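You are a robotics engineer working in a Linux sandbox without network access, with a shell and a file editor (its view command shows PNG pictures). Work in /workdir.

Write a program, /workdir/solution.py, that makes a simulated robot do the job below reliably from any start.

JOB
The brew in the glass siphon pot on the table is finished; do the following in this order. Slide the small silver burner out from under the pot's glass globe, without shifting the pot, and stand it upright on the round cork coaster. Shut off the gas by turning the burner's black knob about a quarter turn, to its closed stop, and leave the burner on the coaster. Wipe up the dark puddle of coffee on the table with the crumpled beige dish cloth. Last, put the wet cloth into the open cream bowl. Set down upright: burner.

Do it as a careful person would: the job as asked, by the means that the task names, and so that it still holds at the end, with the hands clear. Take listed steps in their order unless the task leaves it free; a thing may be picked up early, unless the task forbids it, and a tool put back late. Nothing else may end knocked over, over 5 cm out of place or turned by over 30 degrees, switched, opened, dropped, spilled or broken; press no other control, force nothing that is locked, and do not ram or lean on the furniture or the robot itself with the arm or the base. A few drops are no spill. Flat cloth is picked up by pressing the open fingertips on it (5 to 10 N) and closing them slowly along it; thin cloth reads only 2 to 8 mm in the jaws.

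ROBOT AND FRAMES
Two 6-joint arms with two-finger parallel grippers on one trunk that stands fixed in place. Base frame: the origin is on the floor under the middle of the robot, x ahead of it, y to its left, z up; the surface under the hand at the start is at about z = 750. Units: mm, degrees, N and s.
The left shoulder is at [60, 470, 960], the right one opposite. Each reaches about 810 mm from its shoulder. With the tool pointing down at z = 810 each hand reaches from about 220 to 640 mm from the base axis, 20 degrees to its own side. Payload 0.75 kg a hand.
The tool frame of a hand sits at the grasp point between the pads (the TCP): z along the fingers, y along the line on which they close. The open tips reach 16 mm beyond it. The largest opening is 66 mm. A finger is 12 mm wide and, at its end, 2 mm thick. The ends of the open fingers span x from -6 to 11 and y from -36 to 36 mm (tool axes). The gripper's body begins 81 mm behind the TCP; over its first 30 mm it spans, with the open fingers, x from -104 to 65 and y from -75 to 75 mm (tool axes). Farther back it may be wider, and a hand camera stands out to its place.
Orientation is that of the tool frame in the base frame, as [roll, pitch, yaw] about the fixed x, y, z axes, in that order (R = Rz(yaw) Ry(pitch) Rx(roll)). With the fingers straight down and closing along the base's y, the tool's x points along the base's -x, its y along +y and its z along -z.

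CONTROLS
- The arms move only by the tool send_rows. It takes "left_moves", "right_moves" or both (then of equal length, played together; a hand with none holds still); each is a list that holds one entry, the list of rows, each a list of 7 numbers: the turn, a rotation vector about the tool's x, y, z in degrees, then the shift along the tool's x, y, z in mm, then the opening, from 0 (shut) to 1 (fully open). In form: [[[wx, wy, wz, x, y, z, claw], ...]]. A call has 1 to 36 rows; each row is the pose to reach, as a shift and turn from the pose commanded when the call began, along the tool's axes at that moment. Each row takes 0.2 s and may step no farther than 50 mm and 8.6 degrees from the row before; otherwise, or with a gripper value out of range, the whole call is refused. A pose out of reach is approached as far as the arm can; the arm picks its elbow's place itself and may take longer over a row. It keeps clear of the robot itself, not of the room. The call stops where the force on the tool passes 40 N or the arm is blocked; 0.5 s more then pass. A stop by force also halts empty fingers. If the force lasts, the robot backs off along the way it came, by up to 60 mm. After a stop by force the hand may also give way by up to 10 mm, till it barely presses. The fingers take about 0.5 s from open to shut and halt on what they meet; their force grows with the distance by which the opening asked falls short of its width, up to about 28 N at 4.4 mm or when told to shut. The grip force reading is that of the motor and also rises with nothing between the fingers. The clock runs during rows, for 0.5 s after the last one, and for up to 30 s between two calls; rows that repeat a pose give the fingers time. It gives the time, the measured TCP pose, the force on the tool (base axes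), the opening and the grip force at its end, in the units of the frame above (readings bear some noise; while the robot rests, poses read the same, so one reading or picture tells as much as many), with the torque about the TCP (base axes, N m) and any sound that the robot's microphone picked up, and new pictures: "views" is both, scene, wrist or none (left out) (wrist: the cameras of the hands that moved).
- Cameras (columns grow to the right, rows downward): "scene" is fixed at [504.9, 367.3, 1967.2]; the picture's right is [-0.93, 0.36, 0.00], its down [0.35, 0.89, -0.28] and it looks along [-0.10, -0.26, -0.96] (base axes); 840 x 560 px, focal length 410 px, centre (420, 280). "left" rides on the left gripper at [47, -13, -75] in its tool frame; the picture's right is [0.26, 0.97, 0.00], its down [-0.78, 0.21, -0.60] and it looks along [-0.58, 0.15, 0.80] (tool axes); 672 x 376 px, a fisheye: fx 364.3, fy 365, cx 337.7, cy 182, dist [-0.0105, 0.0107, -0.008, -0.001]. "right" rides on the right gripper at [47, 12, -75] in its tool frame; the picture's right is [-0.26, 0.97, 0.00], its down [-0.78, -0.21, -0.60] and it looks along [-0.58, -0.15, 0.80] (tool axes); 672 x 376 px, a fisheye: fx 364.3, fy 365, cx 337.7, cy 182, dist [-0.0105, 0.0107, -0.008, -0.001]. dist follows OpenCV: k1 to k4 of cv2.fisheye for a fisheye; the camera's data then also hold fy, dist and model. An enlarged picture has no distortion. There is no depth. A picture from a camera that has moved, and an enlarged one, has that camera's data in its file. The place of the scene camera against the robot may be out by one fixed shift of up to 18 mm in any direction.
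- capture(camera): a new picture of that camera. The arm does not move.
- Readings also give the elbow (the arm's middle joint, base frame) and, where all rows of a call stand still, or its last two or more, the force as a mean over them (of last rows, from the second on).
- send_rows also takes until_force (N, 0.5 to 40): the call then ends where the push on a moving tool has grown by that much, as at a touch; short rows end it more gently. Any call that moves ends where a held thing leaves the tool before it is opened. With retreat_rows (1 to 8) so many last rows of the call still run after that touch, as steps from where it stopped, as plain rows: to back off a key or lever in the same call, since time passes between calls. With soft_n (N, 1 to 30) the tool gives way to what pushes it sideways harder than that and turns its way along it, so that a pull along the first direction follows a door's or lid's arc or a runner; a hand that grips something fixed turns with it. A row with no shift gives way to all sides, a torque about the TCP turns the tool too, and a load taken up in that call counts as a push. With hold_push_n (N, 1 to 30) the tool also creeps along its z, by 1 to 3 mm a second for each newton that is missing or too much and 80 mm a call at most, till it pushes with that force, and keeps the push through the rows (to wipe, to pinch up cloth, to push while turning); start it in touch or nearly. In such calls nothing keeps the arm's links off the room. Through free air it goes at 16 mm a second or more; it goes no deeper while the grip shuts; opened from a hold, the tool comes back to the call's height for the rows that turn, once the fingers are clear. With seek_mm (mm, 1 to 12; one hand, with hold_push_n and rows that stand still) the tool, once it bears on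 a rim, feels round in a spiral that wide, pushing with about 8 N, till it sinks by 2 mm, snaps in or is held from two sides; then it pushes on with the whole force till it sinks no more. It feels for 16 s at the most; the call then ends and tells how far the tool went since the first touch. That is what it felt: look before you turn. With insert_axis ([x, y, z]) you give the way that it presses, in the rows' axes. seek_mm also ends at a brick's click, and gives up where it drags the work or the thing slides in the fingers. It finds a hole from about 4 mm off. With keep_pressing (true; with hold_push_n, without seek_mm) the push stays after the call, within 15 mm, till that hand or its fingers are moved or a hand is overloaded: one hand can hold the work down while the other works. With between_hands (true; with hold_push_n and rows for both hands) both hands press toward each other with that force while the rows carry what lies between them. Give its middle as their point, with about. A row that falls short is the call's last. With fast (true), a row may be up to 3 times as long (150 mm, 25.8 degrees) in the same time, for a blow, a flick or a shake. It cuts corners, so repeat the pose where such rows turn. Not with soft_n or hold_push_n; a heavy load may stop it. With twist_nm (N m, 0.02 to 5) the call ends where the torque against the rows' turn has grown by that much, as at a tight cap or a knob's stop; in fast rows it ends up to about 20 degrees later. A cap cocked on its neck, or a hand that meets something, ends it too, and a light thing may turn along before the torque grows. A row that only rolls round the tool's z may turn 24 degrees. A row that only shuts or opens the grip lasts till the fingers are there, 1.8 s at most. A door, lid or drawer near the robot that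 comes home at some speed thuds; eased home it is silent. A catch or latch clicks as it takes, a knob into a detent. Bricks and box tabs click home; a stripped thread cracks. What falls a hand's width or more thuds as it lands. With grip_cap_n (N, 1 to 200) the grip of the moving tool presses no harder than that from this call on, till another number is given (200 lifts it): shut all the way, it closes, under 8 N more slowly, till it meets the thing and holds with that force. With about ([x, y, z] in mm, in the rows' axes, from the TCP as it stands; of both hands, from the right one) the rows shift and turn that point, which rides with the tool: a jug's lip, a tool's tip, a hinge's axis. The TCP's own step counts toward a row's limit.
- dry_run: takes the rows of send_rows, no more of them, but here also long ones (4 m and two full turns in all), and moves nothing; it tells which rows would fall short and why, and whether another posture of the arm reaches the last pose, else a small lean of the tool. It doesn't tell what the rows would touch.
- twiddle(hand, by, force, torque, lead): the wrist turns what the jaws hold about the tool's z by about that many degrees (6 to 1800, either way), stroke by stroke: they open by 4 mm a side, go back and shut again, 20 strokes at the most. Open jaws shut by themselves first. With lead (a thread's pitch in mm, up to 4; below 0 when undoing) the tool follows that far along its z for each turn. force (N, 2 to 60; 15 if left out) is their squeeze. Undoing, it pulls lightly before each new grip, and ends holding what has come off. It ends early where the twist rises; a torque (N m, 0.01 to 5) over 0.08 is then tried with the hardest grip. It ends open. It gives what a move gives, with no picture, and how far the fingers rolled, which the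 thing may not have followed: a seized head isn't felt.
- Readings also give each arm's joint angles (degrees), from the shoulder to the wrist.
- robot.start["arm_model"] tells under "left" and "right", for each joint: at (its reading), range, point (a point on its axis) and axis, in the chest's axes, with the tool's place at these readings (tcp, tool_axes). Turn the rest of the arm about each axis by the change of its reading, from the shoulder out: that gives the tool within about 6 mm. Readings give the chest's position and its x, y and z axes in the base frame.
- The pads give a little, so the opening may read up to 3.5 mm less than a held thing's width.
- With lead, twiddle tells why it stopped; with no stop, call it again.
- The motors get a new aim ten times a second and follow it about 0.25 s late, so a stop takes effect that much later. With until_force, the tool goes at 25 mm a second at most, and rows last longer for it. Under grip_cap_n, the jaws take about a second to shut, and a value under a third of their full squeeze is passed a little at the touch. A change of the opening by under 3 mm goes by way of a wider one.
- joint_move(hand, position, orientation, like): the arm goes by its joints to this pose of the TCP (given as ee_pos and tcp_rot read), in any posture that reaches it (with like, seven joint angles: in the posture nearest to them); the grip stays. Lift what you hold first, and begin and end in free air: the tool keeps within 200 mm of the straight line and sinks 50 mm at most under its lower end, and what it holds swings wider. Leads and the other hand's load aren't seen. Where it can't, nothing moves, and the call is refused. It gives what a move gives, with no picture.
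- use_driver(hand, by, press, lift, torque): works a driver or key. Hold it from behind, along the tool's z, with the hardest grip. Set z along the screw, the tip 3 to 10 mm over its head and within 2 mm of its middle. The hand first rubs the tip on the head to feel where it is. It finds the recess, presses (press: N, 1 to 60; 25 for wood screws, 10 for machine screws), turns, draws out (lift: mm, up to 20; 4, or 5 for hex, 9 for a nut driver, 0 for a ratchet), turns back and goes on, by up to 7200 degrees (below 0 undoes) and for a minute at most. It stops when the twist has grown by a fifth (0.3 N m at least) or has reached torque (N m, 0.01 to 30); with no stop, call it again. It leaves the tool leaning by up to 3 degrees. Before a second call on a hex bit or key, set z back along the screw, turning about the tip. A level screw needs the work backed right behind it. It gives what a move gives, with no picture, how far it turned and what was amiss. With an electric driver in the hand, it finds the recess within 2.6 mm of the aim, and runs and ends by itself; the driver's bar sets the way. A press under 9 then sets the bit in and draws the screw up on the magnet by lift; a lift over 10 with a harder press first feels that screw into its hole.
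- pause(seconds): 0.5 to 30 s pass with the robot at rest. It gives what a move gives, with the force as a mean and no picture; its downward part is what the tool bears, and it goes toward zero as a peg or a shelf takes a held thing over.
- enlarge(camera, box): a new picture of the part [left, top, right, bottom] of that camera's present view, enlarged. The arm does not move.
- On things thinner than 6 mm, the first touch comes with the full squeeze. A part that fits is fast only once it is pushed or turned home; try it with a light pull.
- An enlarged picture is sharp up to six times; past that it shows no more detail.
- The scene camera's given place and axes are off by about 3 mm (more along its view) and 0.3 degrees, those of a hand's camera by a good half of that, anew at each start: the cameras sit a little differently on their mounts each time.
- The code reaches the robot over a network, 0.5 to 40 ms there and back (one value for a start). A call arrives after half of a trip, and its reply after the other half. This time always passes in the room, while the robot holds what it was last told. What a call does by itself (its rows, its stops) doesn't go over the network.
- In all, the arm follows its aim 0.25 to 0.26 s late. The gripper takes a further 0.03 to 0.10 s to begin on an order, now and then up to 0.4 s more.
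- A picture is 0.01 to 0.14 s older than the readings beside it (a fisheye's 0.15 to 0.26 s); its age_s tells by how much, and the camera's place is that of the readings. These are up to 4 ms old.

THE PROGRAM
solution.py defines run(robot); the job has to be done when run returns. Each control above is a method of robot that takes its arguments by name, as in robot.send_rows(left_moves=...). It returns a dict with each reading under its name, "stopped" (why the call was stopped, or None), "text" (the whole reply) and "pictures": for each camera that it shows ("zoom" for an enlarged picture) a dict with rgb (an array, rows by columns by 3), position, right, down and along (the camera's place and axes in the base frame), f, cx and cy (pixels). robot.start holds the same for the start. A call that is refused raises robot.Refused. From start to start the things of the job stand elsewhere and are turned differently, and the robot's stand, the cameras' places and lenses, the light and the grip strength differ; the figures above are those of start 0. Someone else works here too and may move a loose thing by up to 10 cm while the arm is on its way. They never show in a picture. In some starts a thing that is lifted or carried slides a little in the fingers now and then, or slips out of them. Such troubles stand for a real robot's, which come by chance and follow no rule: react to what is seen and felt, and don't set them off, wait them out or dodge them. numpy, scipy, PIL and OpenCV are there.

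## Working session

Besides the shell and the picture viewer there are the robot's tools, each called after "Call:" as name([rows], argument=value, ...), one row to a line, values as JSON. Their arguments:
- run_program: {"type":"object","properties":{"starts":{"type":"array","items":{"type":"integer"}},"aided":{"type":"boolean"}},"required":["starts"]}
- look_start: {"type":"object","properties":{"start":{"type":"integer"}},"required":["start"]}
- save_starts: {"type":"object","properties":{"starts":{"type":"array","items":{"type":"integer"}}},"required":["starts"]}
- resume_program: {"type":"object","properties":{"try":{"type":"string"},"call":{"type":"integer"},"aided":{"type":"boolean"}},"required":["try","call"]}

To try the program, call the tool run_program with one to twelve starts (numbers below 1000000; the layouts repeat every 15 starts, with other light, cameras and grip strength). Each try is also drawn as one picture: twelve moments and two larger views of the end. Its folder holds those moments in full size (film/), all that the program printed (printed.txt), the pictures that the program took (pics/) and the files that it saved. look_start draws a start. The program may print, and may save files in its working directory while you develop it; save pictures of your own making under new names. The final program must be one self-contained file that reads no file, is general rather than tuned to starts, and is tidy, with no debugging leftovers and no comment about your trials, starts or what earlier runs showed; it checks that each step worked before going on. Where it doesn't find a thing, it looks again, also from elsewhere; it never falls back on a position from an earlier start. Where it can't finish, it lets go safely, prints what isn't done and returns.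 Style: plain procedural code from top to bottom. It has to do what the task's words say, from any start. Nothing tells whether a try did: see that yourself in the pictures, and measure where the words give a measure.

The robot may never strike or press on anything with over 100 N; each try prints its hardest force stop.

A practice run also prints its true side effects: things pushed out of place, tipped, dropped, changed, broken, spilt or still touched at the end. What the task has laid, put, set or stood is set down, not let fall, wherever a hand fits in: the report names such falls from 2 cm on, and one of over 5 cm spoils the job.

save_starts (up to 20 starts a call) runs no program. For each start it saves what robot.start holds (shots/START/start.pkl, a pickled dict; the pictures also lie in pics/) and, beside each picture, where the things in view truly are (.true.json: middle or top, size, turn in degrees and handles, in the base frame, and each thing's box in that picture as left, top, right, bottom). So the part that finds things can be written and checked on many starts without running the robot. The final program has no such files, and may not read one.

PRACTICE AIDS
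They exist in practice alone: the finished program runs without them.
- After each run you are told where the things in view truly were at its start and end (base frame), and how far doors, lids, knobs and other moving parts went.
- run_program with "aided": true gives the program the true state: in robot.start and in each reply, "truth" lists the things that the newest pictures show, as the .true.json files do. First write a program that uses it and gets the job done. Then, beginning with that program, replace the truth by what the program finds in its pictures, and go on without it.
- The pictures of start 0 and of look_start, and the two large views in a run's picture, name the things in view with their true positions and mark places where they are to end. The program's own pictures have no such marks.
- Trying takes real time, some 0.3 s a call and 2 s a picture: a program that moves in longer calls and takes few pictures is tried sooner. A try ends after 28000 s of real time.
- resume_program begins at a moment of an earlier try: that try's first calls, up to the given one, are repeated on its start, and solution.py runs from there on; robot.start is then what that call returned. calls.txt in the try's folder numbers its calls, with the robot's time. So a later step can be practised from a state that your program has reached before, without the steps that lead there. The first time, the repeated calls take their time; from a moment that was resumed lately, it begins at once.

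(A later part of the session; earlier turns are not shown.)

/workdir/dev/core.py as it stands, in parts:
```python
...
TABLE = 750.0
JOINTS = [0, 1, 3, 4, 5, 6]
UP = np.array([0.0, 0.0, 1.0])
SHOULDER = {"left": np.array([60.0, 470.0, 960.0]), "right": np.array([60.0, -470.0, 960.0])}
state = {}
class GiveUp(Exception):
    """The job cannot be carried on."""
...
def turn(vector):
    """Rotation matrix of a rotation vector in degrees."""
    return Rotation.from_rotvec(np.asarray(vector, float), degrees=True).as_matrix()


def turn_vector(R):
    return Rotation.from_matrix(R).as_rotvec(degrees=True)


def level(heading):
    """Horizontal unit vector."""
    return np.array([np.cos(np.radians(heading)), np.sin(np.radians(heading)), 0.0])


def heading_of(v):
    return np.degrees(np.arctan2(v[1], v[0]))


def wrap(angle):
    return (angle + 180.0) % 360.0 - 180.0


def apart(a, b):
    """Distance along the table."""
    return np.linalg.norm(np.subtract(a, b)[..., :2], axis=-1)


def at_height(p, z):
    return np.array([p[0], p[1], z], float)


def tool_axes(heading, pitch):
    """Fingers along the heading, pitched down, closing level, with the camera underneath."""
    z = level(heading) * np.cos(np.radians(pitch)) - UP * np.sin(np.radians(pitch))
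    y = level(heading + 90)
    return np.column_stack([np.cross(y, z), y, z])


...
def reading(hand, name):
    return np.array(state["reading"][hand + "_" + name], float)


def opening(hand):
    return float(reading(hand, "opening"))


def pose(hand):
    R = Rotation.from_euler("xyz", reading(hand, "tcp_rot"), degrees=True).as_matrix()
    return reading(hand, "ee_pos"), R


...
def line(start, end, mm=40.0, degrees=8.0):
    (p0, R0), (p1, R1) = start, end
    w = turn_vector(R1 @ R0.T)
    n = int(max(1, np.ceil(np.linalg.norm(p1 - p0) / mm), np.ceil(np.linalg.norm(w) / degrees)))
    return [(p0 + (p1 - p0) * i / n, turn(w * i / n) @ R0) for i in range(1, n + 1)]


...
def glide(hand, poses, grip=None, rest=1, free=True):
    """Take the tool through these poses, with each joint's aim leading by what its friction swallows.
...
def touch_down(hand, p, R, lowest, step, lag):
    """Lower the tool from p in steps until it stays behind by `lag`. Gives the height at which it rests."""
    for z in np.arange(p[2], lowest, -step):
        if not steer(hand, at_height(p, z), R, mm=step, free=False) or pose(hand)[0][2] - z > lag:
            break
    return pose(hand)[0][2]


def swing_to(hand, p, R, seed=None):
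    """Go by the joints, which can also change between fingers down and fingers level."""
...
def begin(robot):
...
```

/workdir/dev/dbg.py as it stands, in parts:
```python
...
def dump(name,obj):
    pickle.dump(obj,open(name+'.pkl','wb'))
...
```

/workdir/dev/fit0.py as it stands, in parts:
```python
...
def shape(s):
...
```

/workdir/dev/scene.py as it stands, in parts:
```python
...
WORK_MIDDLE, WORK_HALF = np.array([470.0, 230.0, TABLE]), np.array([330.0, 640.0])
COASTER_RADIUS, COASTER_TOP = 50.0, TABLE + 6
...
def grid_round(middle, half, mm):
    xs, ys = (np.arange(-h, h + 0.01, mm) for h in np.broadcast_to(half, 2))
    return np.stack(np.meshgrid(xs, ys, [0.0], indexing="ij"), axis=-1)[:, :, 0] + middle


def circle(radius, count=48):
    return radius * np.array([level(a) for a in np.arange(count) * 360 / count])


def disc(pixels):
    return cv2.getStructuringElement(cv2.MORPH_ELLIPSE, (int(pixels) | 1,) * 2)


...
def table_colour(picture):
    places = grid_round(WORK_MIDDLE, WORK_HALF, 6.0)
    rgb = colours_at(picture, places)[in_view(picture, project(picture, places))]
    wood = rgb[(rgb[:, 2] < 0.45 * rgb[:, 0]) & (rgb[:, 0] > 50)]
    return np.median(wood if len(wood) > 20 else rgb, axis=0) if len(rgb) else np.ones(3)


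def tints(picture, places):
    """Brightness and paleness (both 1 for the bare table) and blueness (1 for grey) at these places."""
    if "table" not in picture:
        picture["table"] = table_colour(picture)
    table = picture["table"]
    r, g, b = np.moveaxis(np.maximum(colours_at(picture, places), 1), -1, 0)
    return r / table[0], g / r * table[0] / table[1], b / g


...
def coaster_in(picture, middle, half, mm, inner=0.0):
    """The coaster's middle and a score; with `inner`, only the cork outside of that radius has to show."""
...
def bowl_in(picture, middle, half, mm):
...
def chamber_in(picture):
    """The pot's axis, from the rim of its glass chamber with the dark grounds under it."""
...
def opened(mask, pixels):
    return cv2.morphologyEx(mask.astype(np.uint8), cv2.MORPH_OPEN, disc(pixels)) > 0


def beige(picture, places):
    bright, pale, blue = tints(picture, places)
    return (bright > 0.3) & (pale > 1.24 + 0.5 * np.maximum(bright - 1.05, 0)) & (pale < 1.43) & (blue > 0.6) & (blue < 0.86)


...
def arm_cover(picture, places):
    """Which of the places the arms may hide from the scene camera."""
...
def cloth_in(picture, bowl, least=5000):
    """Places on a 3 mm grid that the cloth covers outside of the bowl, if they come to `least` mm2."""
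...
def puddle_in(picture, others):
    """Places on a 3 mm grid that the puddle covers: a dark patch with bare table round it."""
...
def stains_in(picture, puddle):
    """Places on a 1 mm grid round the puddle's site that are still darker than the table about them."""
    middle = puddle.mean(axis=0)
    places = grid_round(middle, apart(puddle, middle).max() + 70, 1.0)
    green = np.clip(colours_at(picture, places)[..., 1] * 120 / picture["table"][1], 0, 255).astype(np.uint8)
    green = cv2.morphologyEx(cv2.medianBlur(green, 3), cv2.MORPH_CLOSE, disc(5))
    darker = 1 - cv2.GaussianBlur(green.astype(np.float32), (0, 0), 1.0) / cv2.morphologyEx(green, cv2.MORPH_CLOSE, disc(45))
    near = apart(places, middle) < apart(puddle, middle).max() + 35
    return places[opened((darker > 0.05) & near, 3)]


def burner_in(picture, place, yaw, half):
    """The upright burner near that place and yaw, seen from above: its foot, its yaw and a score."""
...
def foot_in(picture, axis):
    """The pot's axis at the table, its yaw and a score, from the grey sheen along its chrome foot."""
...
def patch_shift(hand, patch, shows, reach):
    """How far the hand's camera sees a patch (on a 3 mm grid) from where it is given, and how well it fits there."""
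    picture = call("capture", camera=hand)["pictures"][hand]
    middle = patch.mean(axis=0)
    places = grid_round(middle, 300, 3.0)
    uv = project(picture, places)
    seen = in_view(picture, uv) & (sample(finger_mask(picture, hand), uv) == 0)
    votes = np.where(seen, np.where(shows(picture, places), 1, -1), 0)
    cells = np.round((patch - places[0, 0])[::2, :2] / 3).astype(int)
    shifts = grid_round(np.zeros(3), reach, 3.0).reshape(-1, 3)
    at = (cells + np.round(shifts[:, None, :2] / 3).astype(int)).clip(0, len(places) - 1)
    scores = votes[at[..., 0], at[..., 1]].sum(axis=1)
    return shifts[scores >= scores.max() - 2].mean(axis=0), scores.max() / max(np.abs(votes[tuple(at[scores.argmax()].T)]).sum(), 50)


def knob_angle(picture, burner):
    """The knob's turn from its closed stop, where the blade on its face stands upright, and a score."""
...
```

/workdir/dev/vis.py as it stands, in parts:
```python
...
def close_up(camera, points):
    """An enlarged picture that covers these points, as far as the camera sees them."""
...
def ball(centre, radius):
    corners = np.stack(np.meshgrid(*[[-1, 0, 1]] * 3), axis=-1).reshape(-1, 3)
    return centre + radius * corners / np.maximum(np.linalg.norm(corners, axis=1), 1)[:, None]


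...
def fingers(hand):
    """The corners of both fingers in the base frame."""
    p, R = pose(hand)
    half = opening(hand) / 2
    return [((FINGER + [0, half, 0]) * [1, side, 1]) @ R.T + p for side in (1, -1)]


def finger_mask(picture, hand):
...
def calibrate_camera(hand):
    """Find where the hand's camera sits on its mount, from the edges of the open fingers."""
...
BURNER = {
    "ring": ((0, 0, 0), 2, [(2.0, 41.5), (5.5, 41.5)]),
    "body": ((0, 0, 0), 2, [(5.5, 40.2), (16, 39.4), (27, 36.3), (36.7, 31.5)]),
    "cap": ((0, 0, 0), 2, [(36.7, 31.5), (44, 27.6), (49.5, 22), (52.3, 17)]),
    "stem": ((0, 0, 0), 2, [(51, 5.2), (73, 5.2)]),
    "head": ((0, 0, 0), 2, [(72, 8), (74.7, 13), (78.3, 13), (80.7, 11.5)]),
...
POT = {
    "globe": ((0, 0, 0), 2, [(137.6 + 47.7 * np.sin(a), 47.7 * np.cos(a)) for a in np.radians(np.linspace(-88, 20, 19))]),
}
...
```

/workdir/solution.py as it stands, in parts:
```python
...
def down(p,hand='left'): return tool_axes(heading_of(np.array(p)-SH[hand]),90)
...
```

View /workdir/pics/a.png

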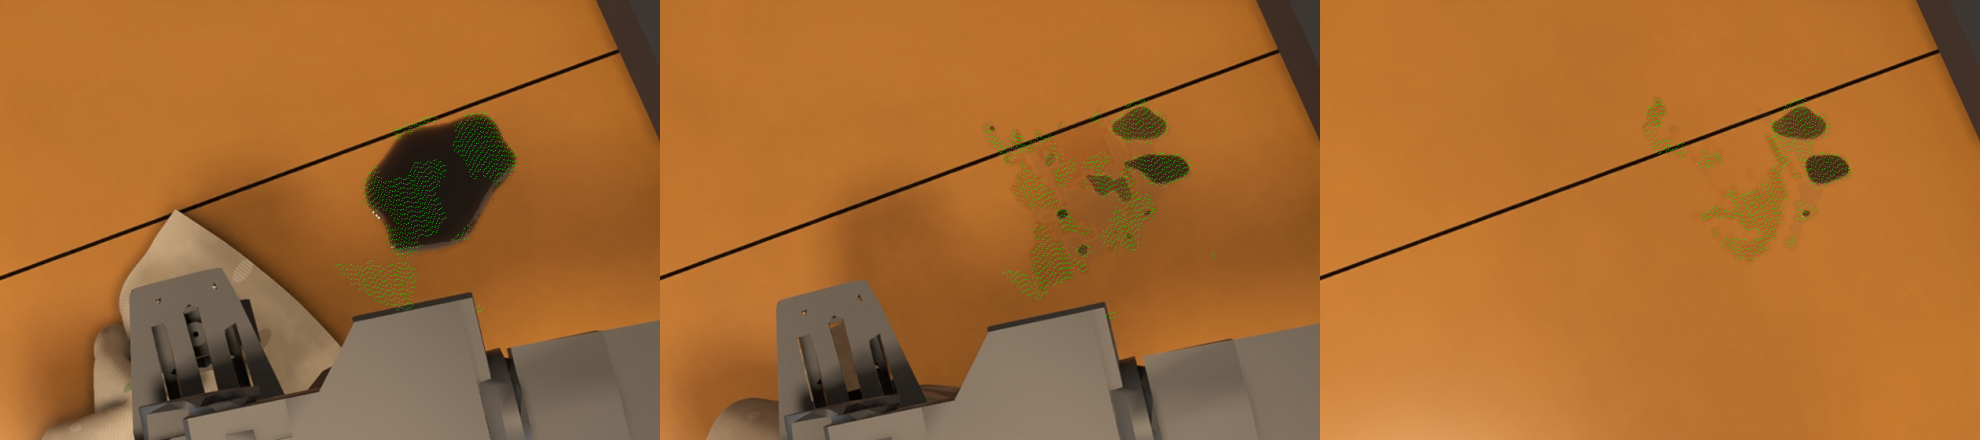

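```bash
cd /workdir; python3 - <<'E'
s=open('dev/scene.py').read()
s=s.replace('''    darker = 1 - cv2.GaussianBlur(green.astype(np.float32), (0, 0), 1.0) / cv2.morphologyEx(green, cv2.MORPH_CLOSE, disc(45))
    near = apart(places, middle) < apart(puddle, middle).max() + 35
    return places[opened((darker > 0.05) & near, 3)]''','''    share = cv2.GaussianBlur(green.astype(np.float32), (0, 0), 1.0) / cv2.morphologyEx(green, cv2.MORPH_CLOSE, disc(45)).clip(1)
    near = (apart(places, middle) < apart(puddle, middle).max() + 35) & ~arm_cover(picture, places)
    wet = opened(((share < 0.8) | (green < 55)) & near, 3)
    return places[wet], places[opened((share < 0.95) & near, 3) | wet]''')
s=s.replace('''"""Places on a 1 mm grid round the puddle's site that are still darker than the table about them."""''','''"""Places on a 1 mm grid round the puddle's site: those with standing coffee, and all that are stained."""''')
s=s.replace('''    if "table" not in picture:
        picture["table"] = table_colour(picture)
    table = picture["table"]
''','''    table = picture["table"]
''')
s=s.replace('''def tints(''','''def capture(camera):
    picture = call("capture", camera=camera)["pictures"][camera]
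    picture["table"] = state["table", camera] = table_colour(picture)
    return picture


def scene_zoom(middle, radius):
    return dict(close_up("scene", ball(middle, radius)), table=state["table", "scene"])


def tints(''')
s=s.replace('''call("capture", camera=hand)["pictures"][hand]''','capture(hand)')
open('dev/scene.py','w').write(s)
E
cat > dev/job.py <<'E'


# ---------------------------------------------------------------- finding things

def over(place):
    """Fingers down, for the left hand at this place."""
    return tool_axes(heading_of(place - SHOULDER["left"]), 90)


def park_left(heading):
    p = SHOULDER["left"] + 320 * level(heading) + 100 * UP
    if np.linalg.norm(pose("left")[0] - p) > 30:
        swing_to("left", p, over(p))


def park_right():
    swing_to("right", SHOULDER["right"] + 400 * level(10) + 60 * UP, tool_axes(10, 10))


def search(name, finder, headings):
    """Look over the table, with the left arm moved to one heading after another, until the finder has an answer."""
    for heading in headings:
        park_left(heading)
        found = finder(capture("scene"))
        if found is not None:
            return found
    raise GiveUp("the %s cannot be found" % name)


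def find_pot(picture):
    axis, score = chamber_in(picture)
    if score < 0.2:
        return None
    axis, yaw, score = foot_in(scene_zoom(axis + 20 * UP, 110), axis)
    return (axis, yaw) if score > 0.8 else None


def find_coaster(picture):
    place, score = coaster_in(picture, WORK_MIDDLE, WORK_HALF, 3.0)
    if score < 0.1:
        return None
    place, score = coaster_in(scene_zoom(place, 110), place, 12, 1.0)
    return place if score > 0.15 else None


def find_bowl(picture):
    place, score = bowl_in(picture, WORK_MIDDLE, WORK_HALF, 3.0)
    return place if score > 0.25 else None


def see_burner(hand, bodies, reach, radius, height, yaws=(0,)):
    """The bodies as the hand's camera finds them, or None."""
    picture = close_up(hand, ball(bodies[0][1] + height * UP, radius))
    hidden = finger_mask(picture, hand)
    for wider in (0, 10):
        found, quality = match(picture, bodies, reach + wider, hidden, yaws)
        if quality > 0.42:
            return found
    return None


# ---------------------------------------------------------------- the burner

HEAD = np.array([0.0, 0.0, 76.5])
HEAD_IN_HAND = np.array([0.5, 0.0, 8.0])
# While sliding out: distance from the pot's axis and the height that the globe allows there.
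WAY_OUT = [(0, 1.5), (4, 2), (16, 3.5), (30, 6), (44, 11), (60, 15), (100, 17)]


def head_pose(burner, heading, back):
    """The right hand's pose for pinching the burner's head, drawn back by some mm."""
    _, p, R = burner
    axes = Rotation.align_vectors([R[:, 2]], [UP])[0].as_matrix() @ tool_axes(heading, 8)
    return p + R @ HEAD - back * level(heading) - axes @ HEAD_IN_HAND, axes


def leave_burner(heading):
    p, R = pose("right")
    steer("right", p - 45 * level(heading) + 12 * UP, R, 1.0, mm=12)
    steer("right", p - 90 * level(heading) + 110 * UP, R)


def grasp_burner(place, yaw, heading, under_pot):
    """Pinch the burner's head. Gives the burner's foot as the right arm has it, or None with the hand drawn back."""
    expected = [(parts, place, turn(UP * yaw)) for parts in ([BURNER, POT] if under_pot else [BURNER])]
    for back, up, aside in ((115, 90, 0), (135, 75, 10), (125, 105, -10)):
        steer("right", place - back * level(heading + aside) + up * UP, tool_axes(heading + aside, 22), 1.0, rest=2)
        bodies = see_burner("right", expected, 36, 95, 85, (0,) if under_pot else (-10, 0, 10))
        if bodies:
            break
    else:
        return None
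    for back in (55, 22, 0, 0, 0):
        if not steer("right", *head_pose(bodies[0], heading, back), mm=12, within=1.2, rest=2):
            break
        bodies = see_burner("right", bodies, 6, 55, 75)
        if not bodies:
            break
        off = head_pose(bodies[0], heading, 0)[0] - pose("right")[0]
        if np.linalg.norm(off * [0.6, 0.6, 1]) < 1.6:
            set_grip("right", 0.0, 8, grip_cap_n=22)
            if 21 < opening("right") < 30:
                return bodies[0][1]
            set_grip("right", 1.0, 4)
            break
    leave_burner(heading)
    return None


def carry_burner(load, foot, yaw, **options):
    """Bring the held burner's foot to a place (in the right arm's terms). False if it has left the fingers."""
    Q = turn(UP * yaw)
    moved = steer("right", foot + Q @ load["hand"], Q @ load["axes"], **options)
    return moved and opening("right") > 8


def held_burner(load):
    """Foot and yaw of the burner, as long as it sits in the right hand."""
    p, R = pose("right")
    yaw = turn_vector(R @ load["axes"].T)[2]
    return p - turn(UP * yaw) @ load["hand"], yaw


def slide_out(load, pot, pot_yaw):
    """Draw the burner out through the open side of the pot's foot."""
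    foot, yaw = held_burner(load)
    if apart(foot, pot) > 90:
        return carry_burner(load, at_height(foot, pot[2] + WAY_OUT[-1][1]), yaw, mm=4)
    out = -level(pot_yaw)
    return all(carry_burner(load, pot + distance * out + height * UP, yaw, mm=4)
               for distance, height in WAY_OUT if distance > (foot - pot) @ out + 2)


def bring_over_coaster(load, coaster, offset):
    """Carry the burner low to the coaster and centre it by the scene camera, with the knob toward the left arm."""
    for attempt in range(6):
        yaw = heading_of(SHOULDER["left"] - coaster) - 90
        if not carry_burner(load, at_height(coaster, TABLE + WAY_OUT[-1][1]) + offset, yaw, mm=15, degrees=3, within=2, rest=2):
            return None
        foot = held_burner(load)[0]
        picture = scene_zoom(coaster, 110)
        seen, score = coaster_in(picture, coaster, 30, 1.0, inner=42)
        if score < 0.12:
            seen, score = coaster_in(capture("scene"), coaster, 130, 2.0)
        coaster = seen if score >= 0.12 else coaster
        burner, _, score = burner_in(picture, foot - offset, yaw, 21)
        if score > 0.36:
            offset = at_height(foot - burner, offset[2])
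        if apart(foot - offset, coaster) < 3.5 + attempt:
            break
    return coaster


def set_burner_down(load):
    p, R = pose("right")
    touch_down("right", p - 8 * UP, R, p[2] - 32, 3.0, 2.0)
    state["loaded"]["right"] = False
    set_grip("right", 1.0, 5)
    leave_burner(heading_of(R[:, 2]))


def burner_to_coaster(job):
    """Move the burner from wherever it stands until it is seen upright in the middle of the coaster."""
    for _ in range(6):
        place, yaw = job["burner"]
        if apart(place, job["coaster"]) < 10:
            return
        under_pot = apart(place, job["pot"]) < 3
        heading = yaw + np.clip(wrap(heading_of(place - SHOULDER["right"]) - 10 - yaw), -35, 35)
        if np.linalg.norm(pose("right")[0] - place) > 260:
            swing_to("right", place - 200 * level(heading) + 200 * UP, tool_axes(heading, 15))
        foot = grasp_burner(place, yaw, heading, under_pot)
        if foot is not None:
            p, R = pose("right")
            load, offset = {"hand": turn(UP * -yaw) @ (p - foot), "axes": turn(UP * -yaw) @ R}, foot - place
            state["loaded"]["right"] = True
            coaster = None
            if slide_out(load, job["pot"] + offset, job["pot yaw"]):
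                seen, score = coaster_in(capture("scene"), job["coaster"], 120, 2.0)
                coaster = bring_over_coaster(load, seen if score > 0.15 else job["coaster"], offset)
            place, yaw = held_burner(load)
            place = place - offset
            job["coaster"] = job["coaster"] if coaster is None else coaster
            set_burner_down(load)
        locate_burner(job, place, yaw)
    raise GiveUp("the burner does not get onto the coaster")


def locate_burner(job, place, yaw):
    """Note where the burner and the coaster now stand."""
    picture = scene_zoom(at_height(place, TABLE + 20), 110)
    seen, score = coaster_in(picture, place, 30, 1.0, inner=42)
    if score < 0.12:
        seen, score = coaster_in(capture("scene"), job["coaster"], 120, 2.0)
    if score >= 0.12:
        job["coaster"] = seen
    place = at_height(place, COASTER_TOP if apart(place, job["coaster"]) < 60 else TABLE)
    if apart(place, job["pot"]) < 3:
        return
    found, found_yaw, score = burner_in(picture, place, yaw, 36)
    job["burner"] = (found, found_yaw) if score > 0.36 else (place, yaw)


# ---------------------------------------------------------------- the knob

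KNOB_IN_HAND = np.array([3.0, 0.0, 12.5])


def knob_pose(burner, back, roll):
    """The left hand's pose for pinching the knob, drawn back by some mm and rolled about the knob's axis."""
    _, p, R = burner
    axes = R @ turn([0, -roll, 0]) @ tool_axes(-90, 25)
    return p + R @ [0, 38.5 + back, 39 + 0.4 * back] - axes @ KNOB_IN_HAND, axes


def see_knob(burner):
    """The burner as the left camera finds it now, and its knob's angle; None if either is unclear."""
    bodies = see_burner("left", [burner], 6, 55, 45)
    if not bodies:
        return None, None
    _, p, R = bodies[0]
    angle, score = knob_angle(close_up("left", ball(p + R @ [0, 45, 39], 20)), bodies[0])
    return bodies[0], angle if score > 0.42 else None


def turn_knob(burner, stroke, force):
    """One stroke toward the closed stop. The grip is light, so that it slips at the stop. Gives the burner or None."""
    for back in (15, 0, 0, 0):
        if not steer("left", *knob_pose(burner, back, -stroke / 2), 0.55, mm=12, within=1.2, rest=2):
            return None
        bodies = see_burner("left", [burner], 6, 55, 45)
        if not bodies:
            return None
        burner = bodies[0]
        if np.linalg.norm(knob_pose(burner, 0, -stroke / 2)[0] - pose("left")[0]) < 2.3:
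            set_grip("left", 0.0, 7, grip_cap_n=force)
            if 12 < opening("left") < 20:
                for rolls in np.linspace(-stroke / 2, stroke / 2, 15)[1:].reshape(2, 7):
                    if not glide("left", [knob_pose(burner, 0, roll) for roll in rolls]):
                        break
            set_grip("left", 0.55, 5)
            steer("left", *knob_pose(burner, 15, stroke / 2), mm=10)
            return burner
    return None


def shut_gas(job):
    """Turn the knob until a stroke has run past its stop and its blade is seen upright."""
    expected = (BURNER, job["burner"][0], turn(UP * job["burner"][1]))
    heading = job["burner"][1] - 90
    swing_to("left", at_height(expected[1] - 150 * level(heading), 970), tool_axes(heading, 8))
    burner, force, aimed = None, 5, None
    for attempt in range(9):
        if burner is None:
            steer("left", *knob_pose(expected, (110, 135, 90)[attempt % 3], 0), 1.0, rest=2)
            bodies = see_burner("left", [expected], 36, 85, 45, (-10, 0, 10))
            if not bodies:
                expected = look_for_burner(job)
                continue
            burner = bodies[0]
        steer("left", *knob_pose(burner, 35, 0), 0.8, mm=15, rest=2)
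        burner, angle = see_knob(burner)
        if angle is None:
            burner = None
            continue
        if aimed is not None and aimed < -8 and angle < 6:
            steer("left", *knob_pose(burner, 110, 0))
            steer("left", at_height(pose("left")[0], 970), tool_axes(heading, 8))
            return
        if aimed is not None and angle > max(aimed, 0) + 15:
            force = min(force + 3, 14)
        stroke = min(max(angle, 0) + 18, 56)
        burner = turn_knob(burner, stroke, force)
        aimed = None if burner is None else angle - stroke
    raise GiveUp("the knob does not get to its stop")


def look_for_burner(job):
    locate_burner(job, *job["burner"])
    return BURNER, job["burner"][0], turn(UP * job["burner"][1])


# ---------------------------------------------------------------- the cloth

CLOTH_HEIGHT = TABLE + 360


def left_to(place, z, **options):
    """Take the left hand, fingers down, to a height over a place. False if it was stopped."""
    return steer("left", at_height(place, z), over(place), **options)


def carry_cloth(place, z, **options):
    return left_to(place, z, **{"mm": 22, **options}) and opening("left") > 1.5


def measure_offset(puddle):
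    """How far the left arm's places lie from the scene camera's, from the puddle as both see it."""
    middle = puddle.mean(axis=0)
    for back, z in ((70, 860), (90, 900)):
        left_to(middle - back * level(heading_of(middle - SHOULDER["left"])), z, rest=2)
        shift, fit = patch_shift("left", puddle, dark, 45)
        if fit > 0.4:
            return shift
    return np.zeros(3)


def cloth_share(picture, bowl):
    """How much of the bowl's middle shows cloth."""
    places = grid_round(at_height(bowl, TABLE + 60), 45, 3.0)
    return beige(picture, places)[apart(places, bowl) < 45].mean()


def find_cloth(picture):
    """The bowl, and the patch of table that the cloth covers (None if it lies in the bowl)."""
    bowl = find_bowl(picture)
    if bowl is None or arm_cover(picture, grid_round(bowl, 35, 10.0)).any():
        return None
    patch = cloth_in(picture, bowl)
    if patch is None:
        return (bowl, None) if cloth_share(picture, bowl) > 0.5 else None
    border = patch[::7] + circle(12, 6)[:, None]
    return None if arm_cover(picture, border).any() else (bowl, patch)


def pinch_cloth(place, start):
    """Press the open fingertips on the cloth, close them slowly and lift it."""
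    touch_down("left", at_height(place, start), over(place), TABLE - 5, 5.0, 4.0)
    for grip in np.linspace(state["grip"]["left"], 0, 7)[1:]:
        set_grip("left", grip, 1, grip_cap_n=200)
    set_grip("left", 0.0, 3)
    return carry_cloth(place, 900, mm=15)


def pick_cloth(job):
    for _ in range(5):
        job["bowl"], patch = search("cloth", find_cloth, (-80, 60, -60, 25))
        if job["offset"] is None:
            job["offset"] = measure_offset(job["puddle"])
        place = job["bowl"] if patch is None else patch[apart(patch, patch.mean(axis=0)).argmin()]
        place = place + job["offset"]
        left_to(place, 930, grip=0.7 if patch is None else 1.0)
        if patch is not None:
            left_to(place, 850, rest=2)
            shift, fit = patch_shift("left", patch + job["offset"], beige, 120)
            if fit < 0.5 or np.linalg.norm(shift) > 35:
                left_to(place, 1000)
                continue
        if pinch_cloth(place, 800):
            return
        left_to(place, 1000, grip=1.0)
    raise GiveUp("the cloth cannot be picked up")


def strokes_over(places, across):
    """A path back and forth over the places; `across` is the heading in which its lines follow each other."""
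    u, v = level(across), level(across + 90)
    first, last = (places @ u).min(), (places @ u).max()
    path = []
    for k, row in enumerate(np.linspace(first - 8, last + 8, int(np.ceil((last - first + 16) / 15)) + 1)):
        along = places[np.abs(places @ u - row) < 16] @ v
        if len(along):
            path += [row * u + end * v for end in [along.min() - 16, along.max() + 16][::(-1) ** k]]
    return path


def wipe_over(places, across):
    """Press the cloth on the middle of the places, then rub over them all. False if the cloth is lost."""
    middle = places.mean(axis=0)
    R = over(middle)
    if not (carry_cloth(middle, max(pose("left")[0][2], 900)) and carry_cloth(middle, 810)):
        return False
    z = touch_down("left", at_height(middle, 800), R, TABLE - 5, 5.0, 4.0) - 5
    set_grip("left", 0.0, 6)
    corners = [(at_height(corner, z), R) for corner in [middle] + strokes_over(places, across) + [middle]]
    poses = [step for a, b in zip(corners, corners[1:]) for step in line(a, b, 11.0)]
    for first in range(0, len(poses), 30):
        if not glide("left", poses[first:first + 30], free=False) or opening("left") < 1.5:
            return False
    return carry_cloth(middle, CLOTH_HEIGHT)


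def look_at_site(job):
    """Hold the cloth aside and give what is left of the puddle; None if the cloth is lost on the way."""
    middle = job["puddle"].mean(axis=0)
    heading = heading_of(middle - SHOULDER["left"])
    for aside in (45, 65):
        if not carry_cloth(SHOULDER["left"] + 440 * level(heading + aside), CLOTH_HEIGHT, mm=30, rest=2):
            return None
        if not arm_cover(state["lens"]["scene"], middle + circle(90, 16)).any():
            break
    return stains_in(scene_zoom(middle, 130), job["puddle"])


def wipe_puddle(job):
    places, wipes = job["puddle"], 0
    for _ in range(8):
        if not 1.5 < opening("left") < 25:
            left_to(pose("left")[0], 1000, grip=1.0)
            pick_cloth(job)
        left_over = wipe_over(places + job["offset"], 90 * (wipes % 2)) and look_at_site(job)
        if left_over:
            wipes += 1
            wet, places = left_over
            if len(wet) < 10 and len(places) < 150 * wipes ** 2:
                return
    raise GiveUp("the puddle does not come off")


def lower_into_bowl(job):
    """Lower the cloth in a spiral, which draws its corners over the rim. False if it is lost before it is down."""
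    if not carry_cloth(pose("left")[0], CLOTH_HEIGHT) or not carry_cloth(job["bowl"] + job["offset"], CLOTH_HEIGHT):
        return False
    stages = [(CLOTH_HEIGHT, 1000, 0), (1000, 920, 30), (920, 860, 24)]
    for _ in range(3):
        for top, bottom, radius in stages:
            middle = job["bowl"] + job["offset"]
            poses = [(at_height(middle + radius * min(1, 5 * s, 5 * (1 - s)) * level(540 * s), top + (bottom - top) * s), over(middle))
                     for s in np.linspace(0, 1, 25 if radius else 7)[1:]]
            if not glide("left", poses, rest=2) or opening("left") < 1.5:
                return False
            seen, score = bowl_in(scene_zoom(job["bowl"], 190), job["bowl"], 110, 2.0)
            if score > 0.12 and apart(seen, job["bowl"]) > 12:
                job["bowl"] = seen
                if not (carry_cloth(middle, CLOTH_HEIGHT) and carry_cloth(seen + job["offset"], CLOTH_HEIGHT)):
                    return False
                break
        else:
            touch_down("left", at_height(middle, 845), over(middle), TABLE + 45, 12.0, 5.0)
            set_grip("left", 0.55, 4)
            return left_to(middle, 980, mm=15)
    return False


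def cloth_to_bowl(job):
    for _ in range(4):
        if not 1.5 < opening("left") < 25:
            left_to(pose("left")[0], 1000, grip=1.0)
            pick_cloth(job)
        if lower_into_bowl(job):
            job["bowl"], outside = search("cloth", find_cloth, (-80, 60, -60, 25))
            if outside is None:
                return
    raise GiveUp("the cloth does not get into the bowl")


# ---------------------------------------------------------------- the job

def survey():
    """Move the arms aside and find the things."""
    calibrated = {hand: calibrate_camera(hand) for hand in SHOULDER}
    park_left(20)
    park_right()
    for hand in SHOULDER:
        if not calibrated[hand]:
            calibrate_camera(hand)
    headings = (20, 50, -80)
    pot, yaw = search("pot", find_pot, headings)
    return {"pot": pot, "pot yaw": yaw, "burner": (pot, yaw), "offset": None,
            "coaster": search("coaster", find_coaster, headings)}


def let_go():
    """Put down whatever a hand still holds, and raise both hands."""
    for hand in SHOULDER:
        p, R = pose(hand)
        if state["grip"][hand] == 0 and opening(hand) > 1.5 and (hand == "right" or R[2, 2] < -0.8):
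            touch_down(hand, p, R, TABLE + (60 if hand == "right" else 20), 3.0 if hand == "right" else 15.0, 4.0)
        state["loaded"][hand] = False
        set_grip(hand, 1.0, 4)
        if pose(hand)[0][2] < 930:
            p = pose(hand)[0] - 70 * at_height(R[:, 2], 0)
            steer(hand, p + 15 * UP, R, mm=15)
            steer(hand, at_height(p, 950), R)


def run(robot):
    begin(robot)
    to_do = ["burner onto the coaster", "gas shut off", "puddle wiped up", "cloth into the bowl"]
    try:
        job = survey()
        burner_to_coaster(job)
        park_right()
        to_do.pop(0)
        shut_gas(job)
        park_left(-80)
        to_do.pop(0)
        others = [job["pot"], job["coaster"]]
        job["puddle"] = search("puddle", lambda picture: puddle_in(picture, others), (-80, 20, 50))
        wipe_puddle(job)
        to_do.pop(0)
        cloth_to_bowl(job)
        print("The job is done.")
    except (GiveUp, robot.Refused) as trouble:
        print("Stopping: %s. Not done: %s." % (trouble, "; ".join(to_do)))
        try:
            let_go()
        except (GiveUp, robot.Refused) as trouble:
            print("The hands could not be drawn clear: %s." % trouble)
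E
cat > dev/log.py <<'E'

# ---- development wrappers
import functools,time as _time
_LOG=open('log.txt','w')
def _fmt(v,d=0):
    if isinstance(v,dict): return '{..}' if ('rgb' in v or len(v)>9 or d>0 or 'cap' in v) else '{'+' '.join(f'{k}:{_fmt(x,d+1)}' for k,x in v.items())+'}'
    if isinstance(v,np.ndarray):
        if v.shape==(3,3): return 'R'+str(turn_vector(v).round(1))
        return str(v.round(1)) if v.size<=7 else f'<{v.shape} mean {v.reshape(-1,v.shape[-1]).mean(0).round(0) if v.ndim==2 and v.shape[-1]==3 and len(v) else ""}>'
    if isinstance(v,(list,tuple)): return '('+' '.join(_fmt(x,d+1) for x in v[:4])+')'
    if isinstance(v,(float,np.floating)): return f'{v:.2f}'
    return 'f' if callable(v) else str(v)
def log(*a): print(f"{state['reading']['t']:6.1f}",*a,file=_LOG,flush=True)
def _wrap(name,args=True):
    f=globals()[name]
    @functools.wraps(f)
    def g(*a,**k):
        t0=_time.process_time(); r=f(*a,**k); dt=_time.process_time()-t0
        log(name,_fmt(a) if args else '','->',_fmt(r),f'[{dt:.1f}s]' if dt>1.5 else ''); return r
    globals()[name]=g
for _n in 'calibrate_camera chamber_in foot_in coaster_in bowl_in cloth_in puddle_in stains_in burner_in patch_shift knob_angle cloth_share grasp_burner slide_out bring_over_coaster turn_knob measure_offset pinch_cloth wipe_over lower_into_bowl'.split(): _wrap(_n,False)
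for _n in 'touch_down park_left'.split(): _wrap(_n)
_match=match; _N=[0]
def match(z,bodies,reach,hidden=None,yaws=(0,)):
    b,q=_match(z,bodies,reach,hidden,yaws); _N[0]+=1
    dump(f'see{_N[0]}',dict(z=z,b=b,b0=bodies,hid=hidden,q=q,reach=reach,yaws=yaws))
    log('match',_N[0],'reach',reach,'q %.2f'%q,b[0][1].round(1),turn_vector(b[0][2]).round(1),'moved',(b[0][1]-bodies[0][1]).round(1)); return b,q
_steer=steer
def steer(hand,p,R,*a,**k):
    r=_steer(hand,p,R,*a,**k); log('  steer',hand[0],np.round(p),'err',(pose(hand)[0]-p).round(1),'F',np.round(reading(hand,'wrist_force')),'op',opening(hand),'j5 %.0f'%reading(hand,'joint angles')[5],'' if r else 'STOP'); return r
_call=call
def call(name,**a):
    r=_call(name,**a)
    if r.get('stopped'): log('STOPPED',name,r['stopped'])
    if 'sound' in r.get('text','').lower() or 'thud' in r.get('text','').lower(): log('SOUND',[l for l in r['text'].splitlines() if 'sound' in l.lower() or 'thud' in l.lower()])
    if name=='joint_move': log('  swing',a['hand'][0],np.round(a['position']),'q',reading(a['hand'],'joint angles')[JOINTS].round())
    if name in('enlarge','capture'): state['npic']=state.get('npic',0)+1; log('    pic',state['npic'],name,a['camera'])
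    return r
_sg=set_grip
def set_grip(hand,g,*a,**k):
    r=_sg(hand,g,*a,**k); log('  grip',hand[0],'%.2f'%g,'op',opening(hand),reading(hand,'grip_force'),pose(hand)[0].round(1)); return r
E
cat > dev/mk.sh <<'E'
#!/bin/bash
cd /workdir
if [ "$1" = final ]; then cat dev/head.py dev/core.py dev/vis.py dev/scene.py dev/job.py > solution.py
else cat dev/core.py dev/vis.py dev/scene.py dev/job.py dev/dbg.py dev/log.py $1 > solution.py; fi
python3 -c "import ast;ast.parse(open('solution.py').read())" && wc -l solution.py; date
E
chmod +x dev/mk.sh; dev/mk.sh; python3 -m pyflakes solution.py 2>&1 | head
```

```text
1356 solution.py
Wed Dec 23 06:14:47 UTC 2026
python3.13: No module named pyflakes
```

Call:
run_program(starts=[0])

```text
start 0: the program ran to its end; ended at 340 s after 191 calls; force stops 0; side effects: none; picture: runs/013_start0/film.png
truly, at the start (base frame, mm): butane burner middle [530.0, 30.0, 792.0], turned -180.0 degrees; coaster middle [347.0, -11.0, 753.0], turned -107.0 degrees; gas knob middle [530.0, 67.0, 789.0], turned to 90.0 degrees (shut 0.0, open 120.0); beige dish cloth middle [496.0, 389.0, 761.0], its own corners [[521.0, 366.0, 753.0], [459.0, 255.0, 754.0], [369.0, 473.0, 754.0], [605.0, 488.0, 755.0]], 68% lying open; cream waste bowl middle [405.0, 573.0, 784.0], turned 5.0 degrees; glass brewing chamber middle [530.0, 30.0, 979.0], turned 180.0 degrees; paper towel middle [421.0, -233.0, 753.0], its own corners [[538.0, -204.0, 752.0], [342.0, -155.0, 760.0], [311.0, -265.0, 751.0], [514.0, -315.0, 751.0]], 93% lying open; bamboo stirring paddle middle [477.0, -246.0, 772.0], turned 142.0 degrees; black chamber stand middle [438.0, -264.0, 786.0], turned -180.0 degrees; igniter button middle [530.0,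 -3.0, 795.0], slid to -0.0 (shut 0.0, open 4.0); black coffee scoop middle [370.0, -330.0, 756.0], turned 142.0 degrees; glass siphon pot middle [554.0, 30.0, 850.0], turned 180.0 degrees; smoked plastic grounds cup middle [259.0, -321.0, 778.0], turned 172.0 degrees
truly, at the end (base frame, mm): butane burner middle [349.0, -2.0, 798.0], turned -151.0 degrees; coaster middle [346.0, -10.0, 753.0], turned -107.0 degrees; beige dish cloth middle [409.0, 564.0, 793.0], its own corners [[417.0, 537.0, 764.0], [394.0, 536.0, 765.0], [414.0, 579.0, 761.0], [419.0, 590.0, 761.0]], 18% lying open; cream waste bowl middle [406.0, 571.0, 784.0], turned 5.0 degrees; black chamber stand middle [438.0, -264.0, 786.0], turned -180.0 degrees; black coffee scoop middle [370.0, -330.0, 756.0], turned 142.0 degrees; bamboo stirring paddle middle [477.0, -246.0, 772.0], turned 142.0 degrees; paper towel middle [421.0, -233.0, 753.0], its own corners [[538.0, -204.0, 752.0], [342.0, -155.0, 760.0], [311.0, -265.0, 751.0], [514.0, -315.0, 751.0]], 93% lying open; smoked plastic grounds cup middle [259.0, -321.0, 778.0], turned 172.0 degrees; mug middle [700.0, 730.0, 797.0], turned 150.0 degrees; mug middle [550.0, 750.0, 797.0], turned -160.0 degrees; glass brewing chamber middle [530.0, 30.0, 979.0], turned 180.0 degrees; glass siphon pot middle [554.0, 30.0, 850.0], turned 180.0 degrees; white recipe sheet middle [951.0, 443.0, 750.0], its own corners [[1010.0, 557.0, 750.0], [864.0, 537.0, 750.0], [893.0, 329.0, 750.0], [1039.0, 349.0, 751.0]], 100% lying open
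truly, parts that move: gas knob turns from 0 (shut) to 120 (open) degrees: 90 at the start, -0 to 90 on the way, 0 at the end; igniter button slides from 0 (shut) to 4 (open) mm: -0 at the start, -0 to -0 on the way, -0 at the end
Stopping: the cloth cannot be picked up. Not done: cloth into the bowl.
```

```bash
cd /workdir; ls; ls runs/013_start0; cat runs/013_start0/printed.txt; wc -l runs/013_start0/log.txt dev/*.py
```

```text
dev
pics
runs
shots
solution.py
start0
summ.py
calls.txt
film
film.png
log.txt
pics
printed.txt
see1.pkl
see10.pkl
see11.pkl
see12.pkl
see13.pkl
see14.pkl
see2.pkl
see3.pkl
see4.pkl
see5.pkl
see6.pkl
see7.pkl
see8.pkl
see9.pkl
solution.py
Stopping: the cloth cannot be picked up. Not done: cloth into the bowl.
   250 runs/013_start0/log.txt
    14 dev/c1.py
    31 dev/c2.py
    16 dev/c3.py
    16 dev/c4.py
     9 dev/c5.py
    11 dev/c6.py
    21 dev/c7.py
   218 dev/core.py
    24 dev/dbg.py
    17 dev/e1.py
    21 dev/e2.py
    18 dev/e3.py
    21 dev/e4.py
    40 dev/e5.py
    63 dev/e6.py
    40 dev/e7.py
    23 dev/e8.py
    32 dev/f1.py
    27 dev/f2.py
    86 dev/fit0.py
    19 dev/h1.py
    11 dev/h2.py
    22 dev/h3.py
   499 dev/job.py
    11 dev/k1.py
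    20 dev/kin.py
    15 dev/lay.py
    56 dev/lib0.py
    41 dev/log.py
    13 dev/m1.py
    14 dev/mont.py
    18 dev/off.py
   279 dev/scene.py
   295 dev/vis.py
  2311 total
```

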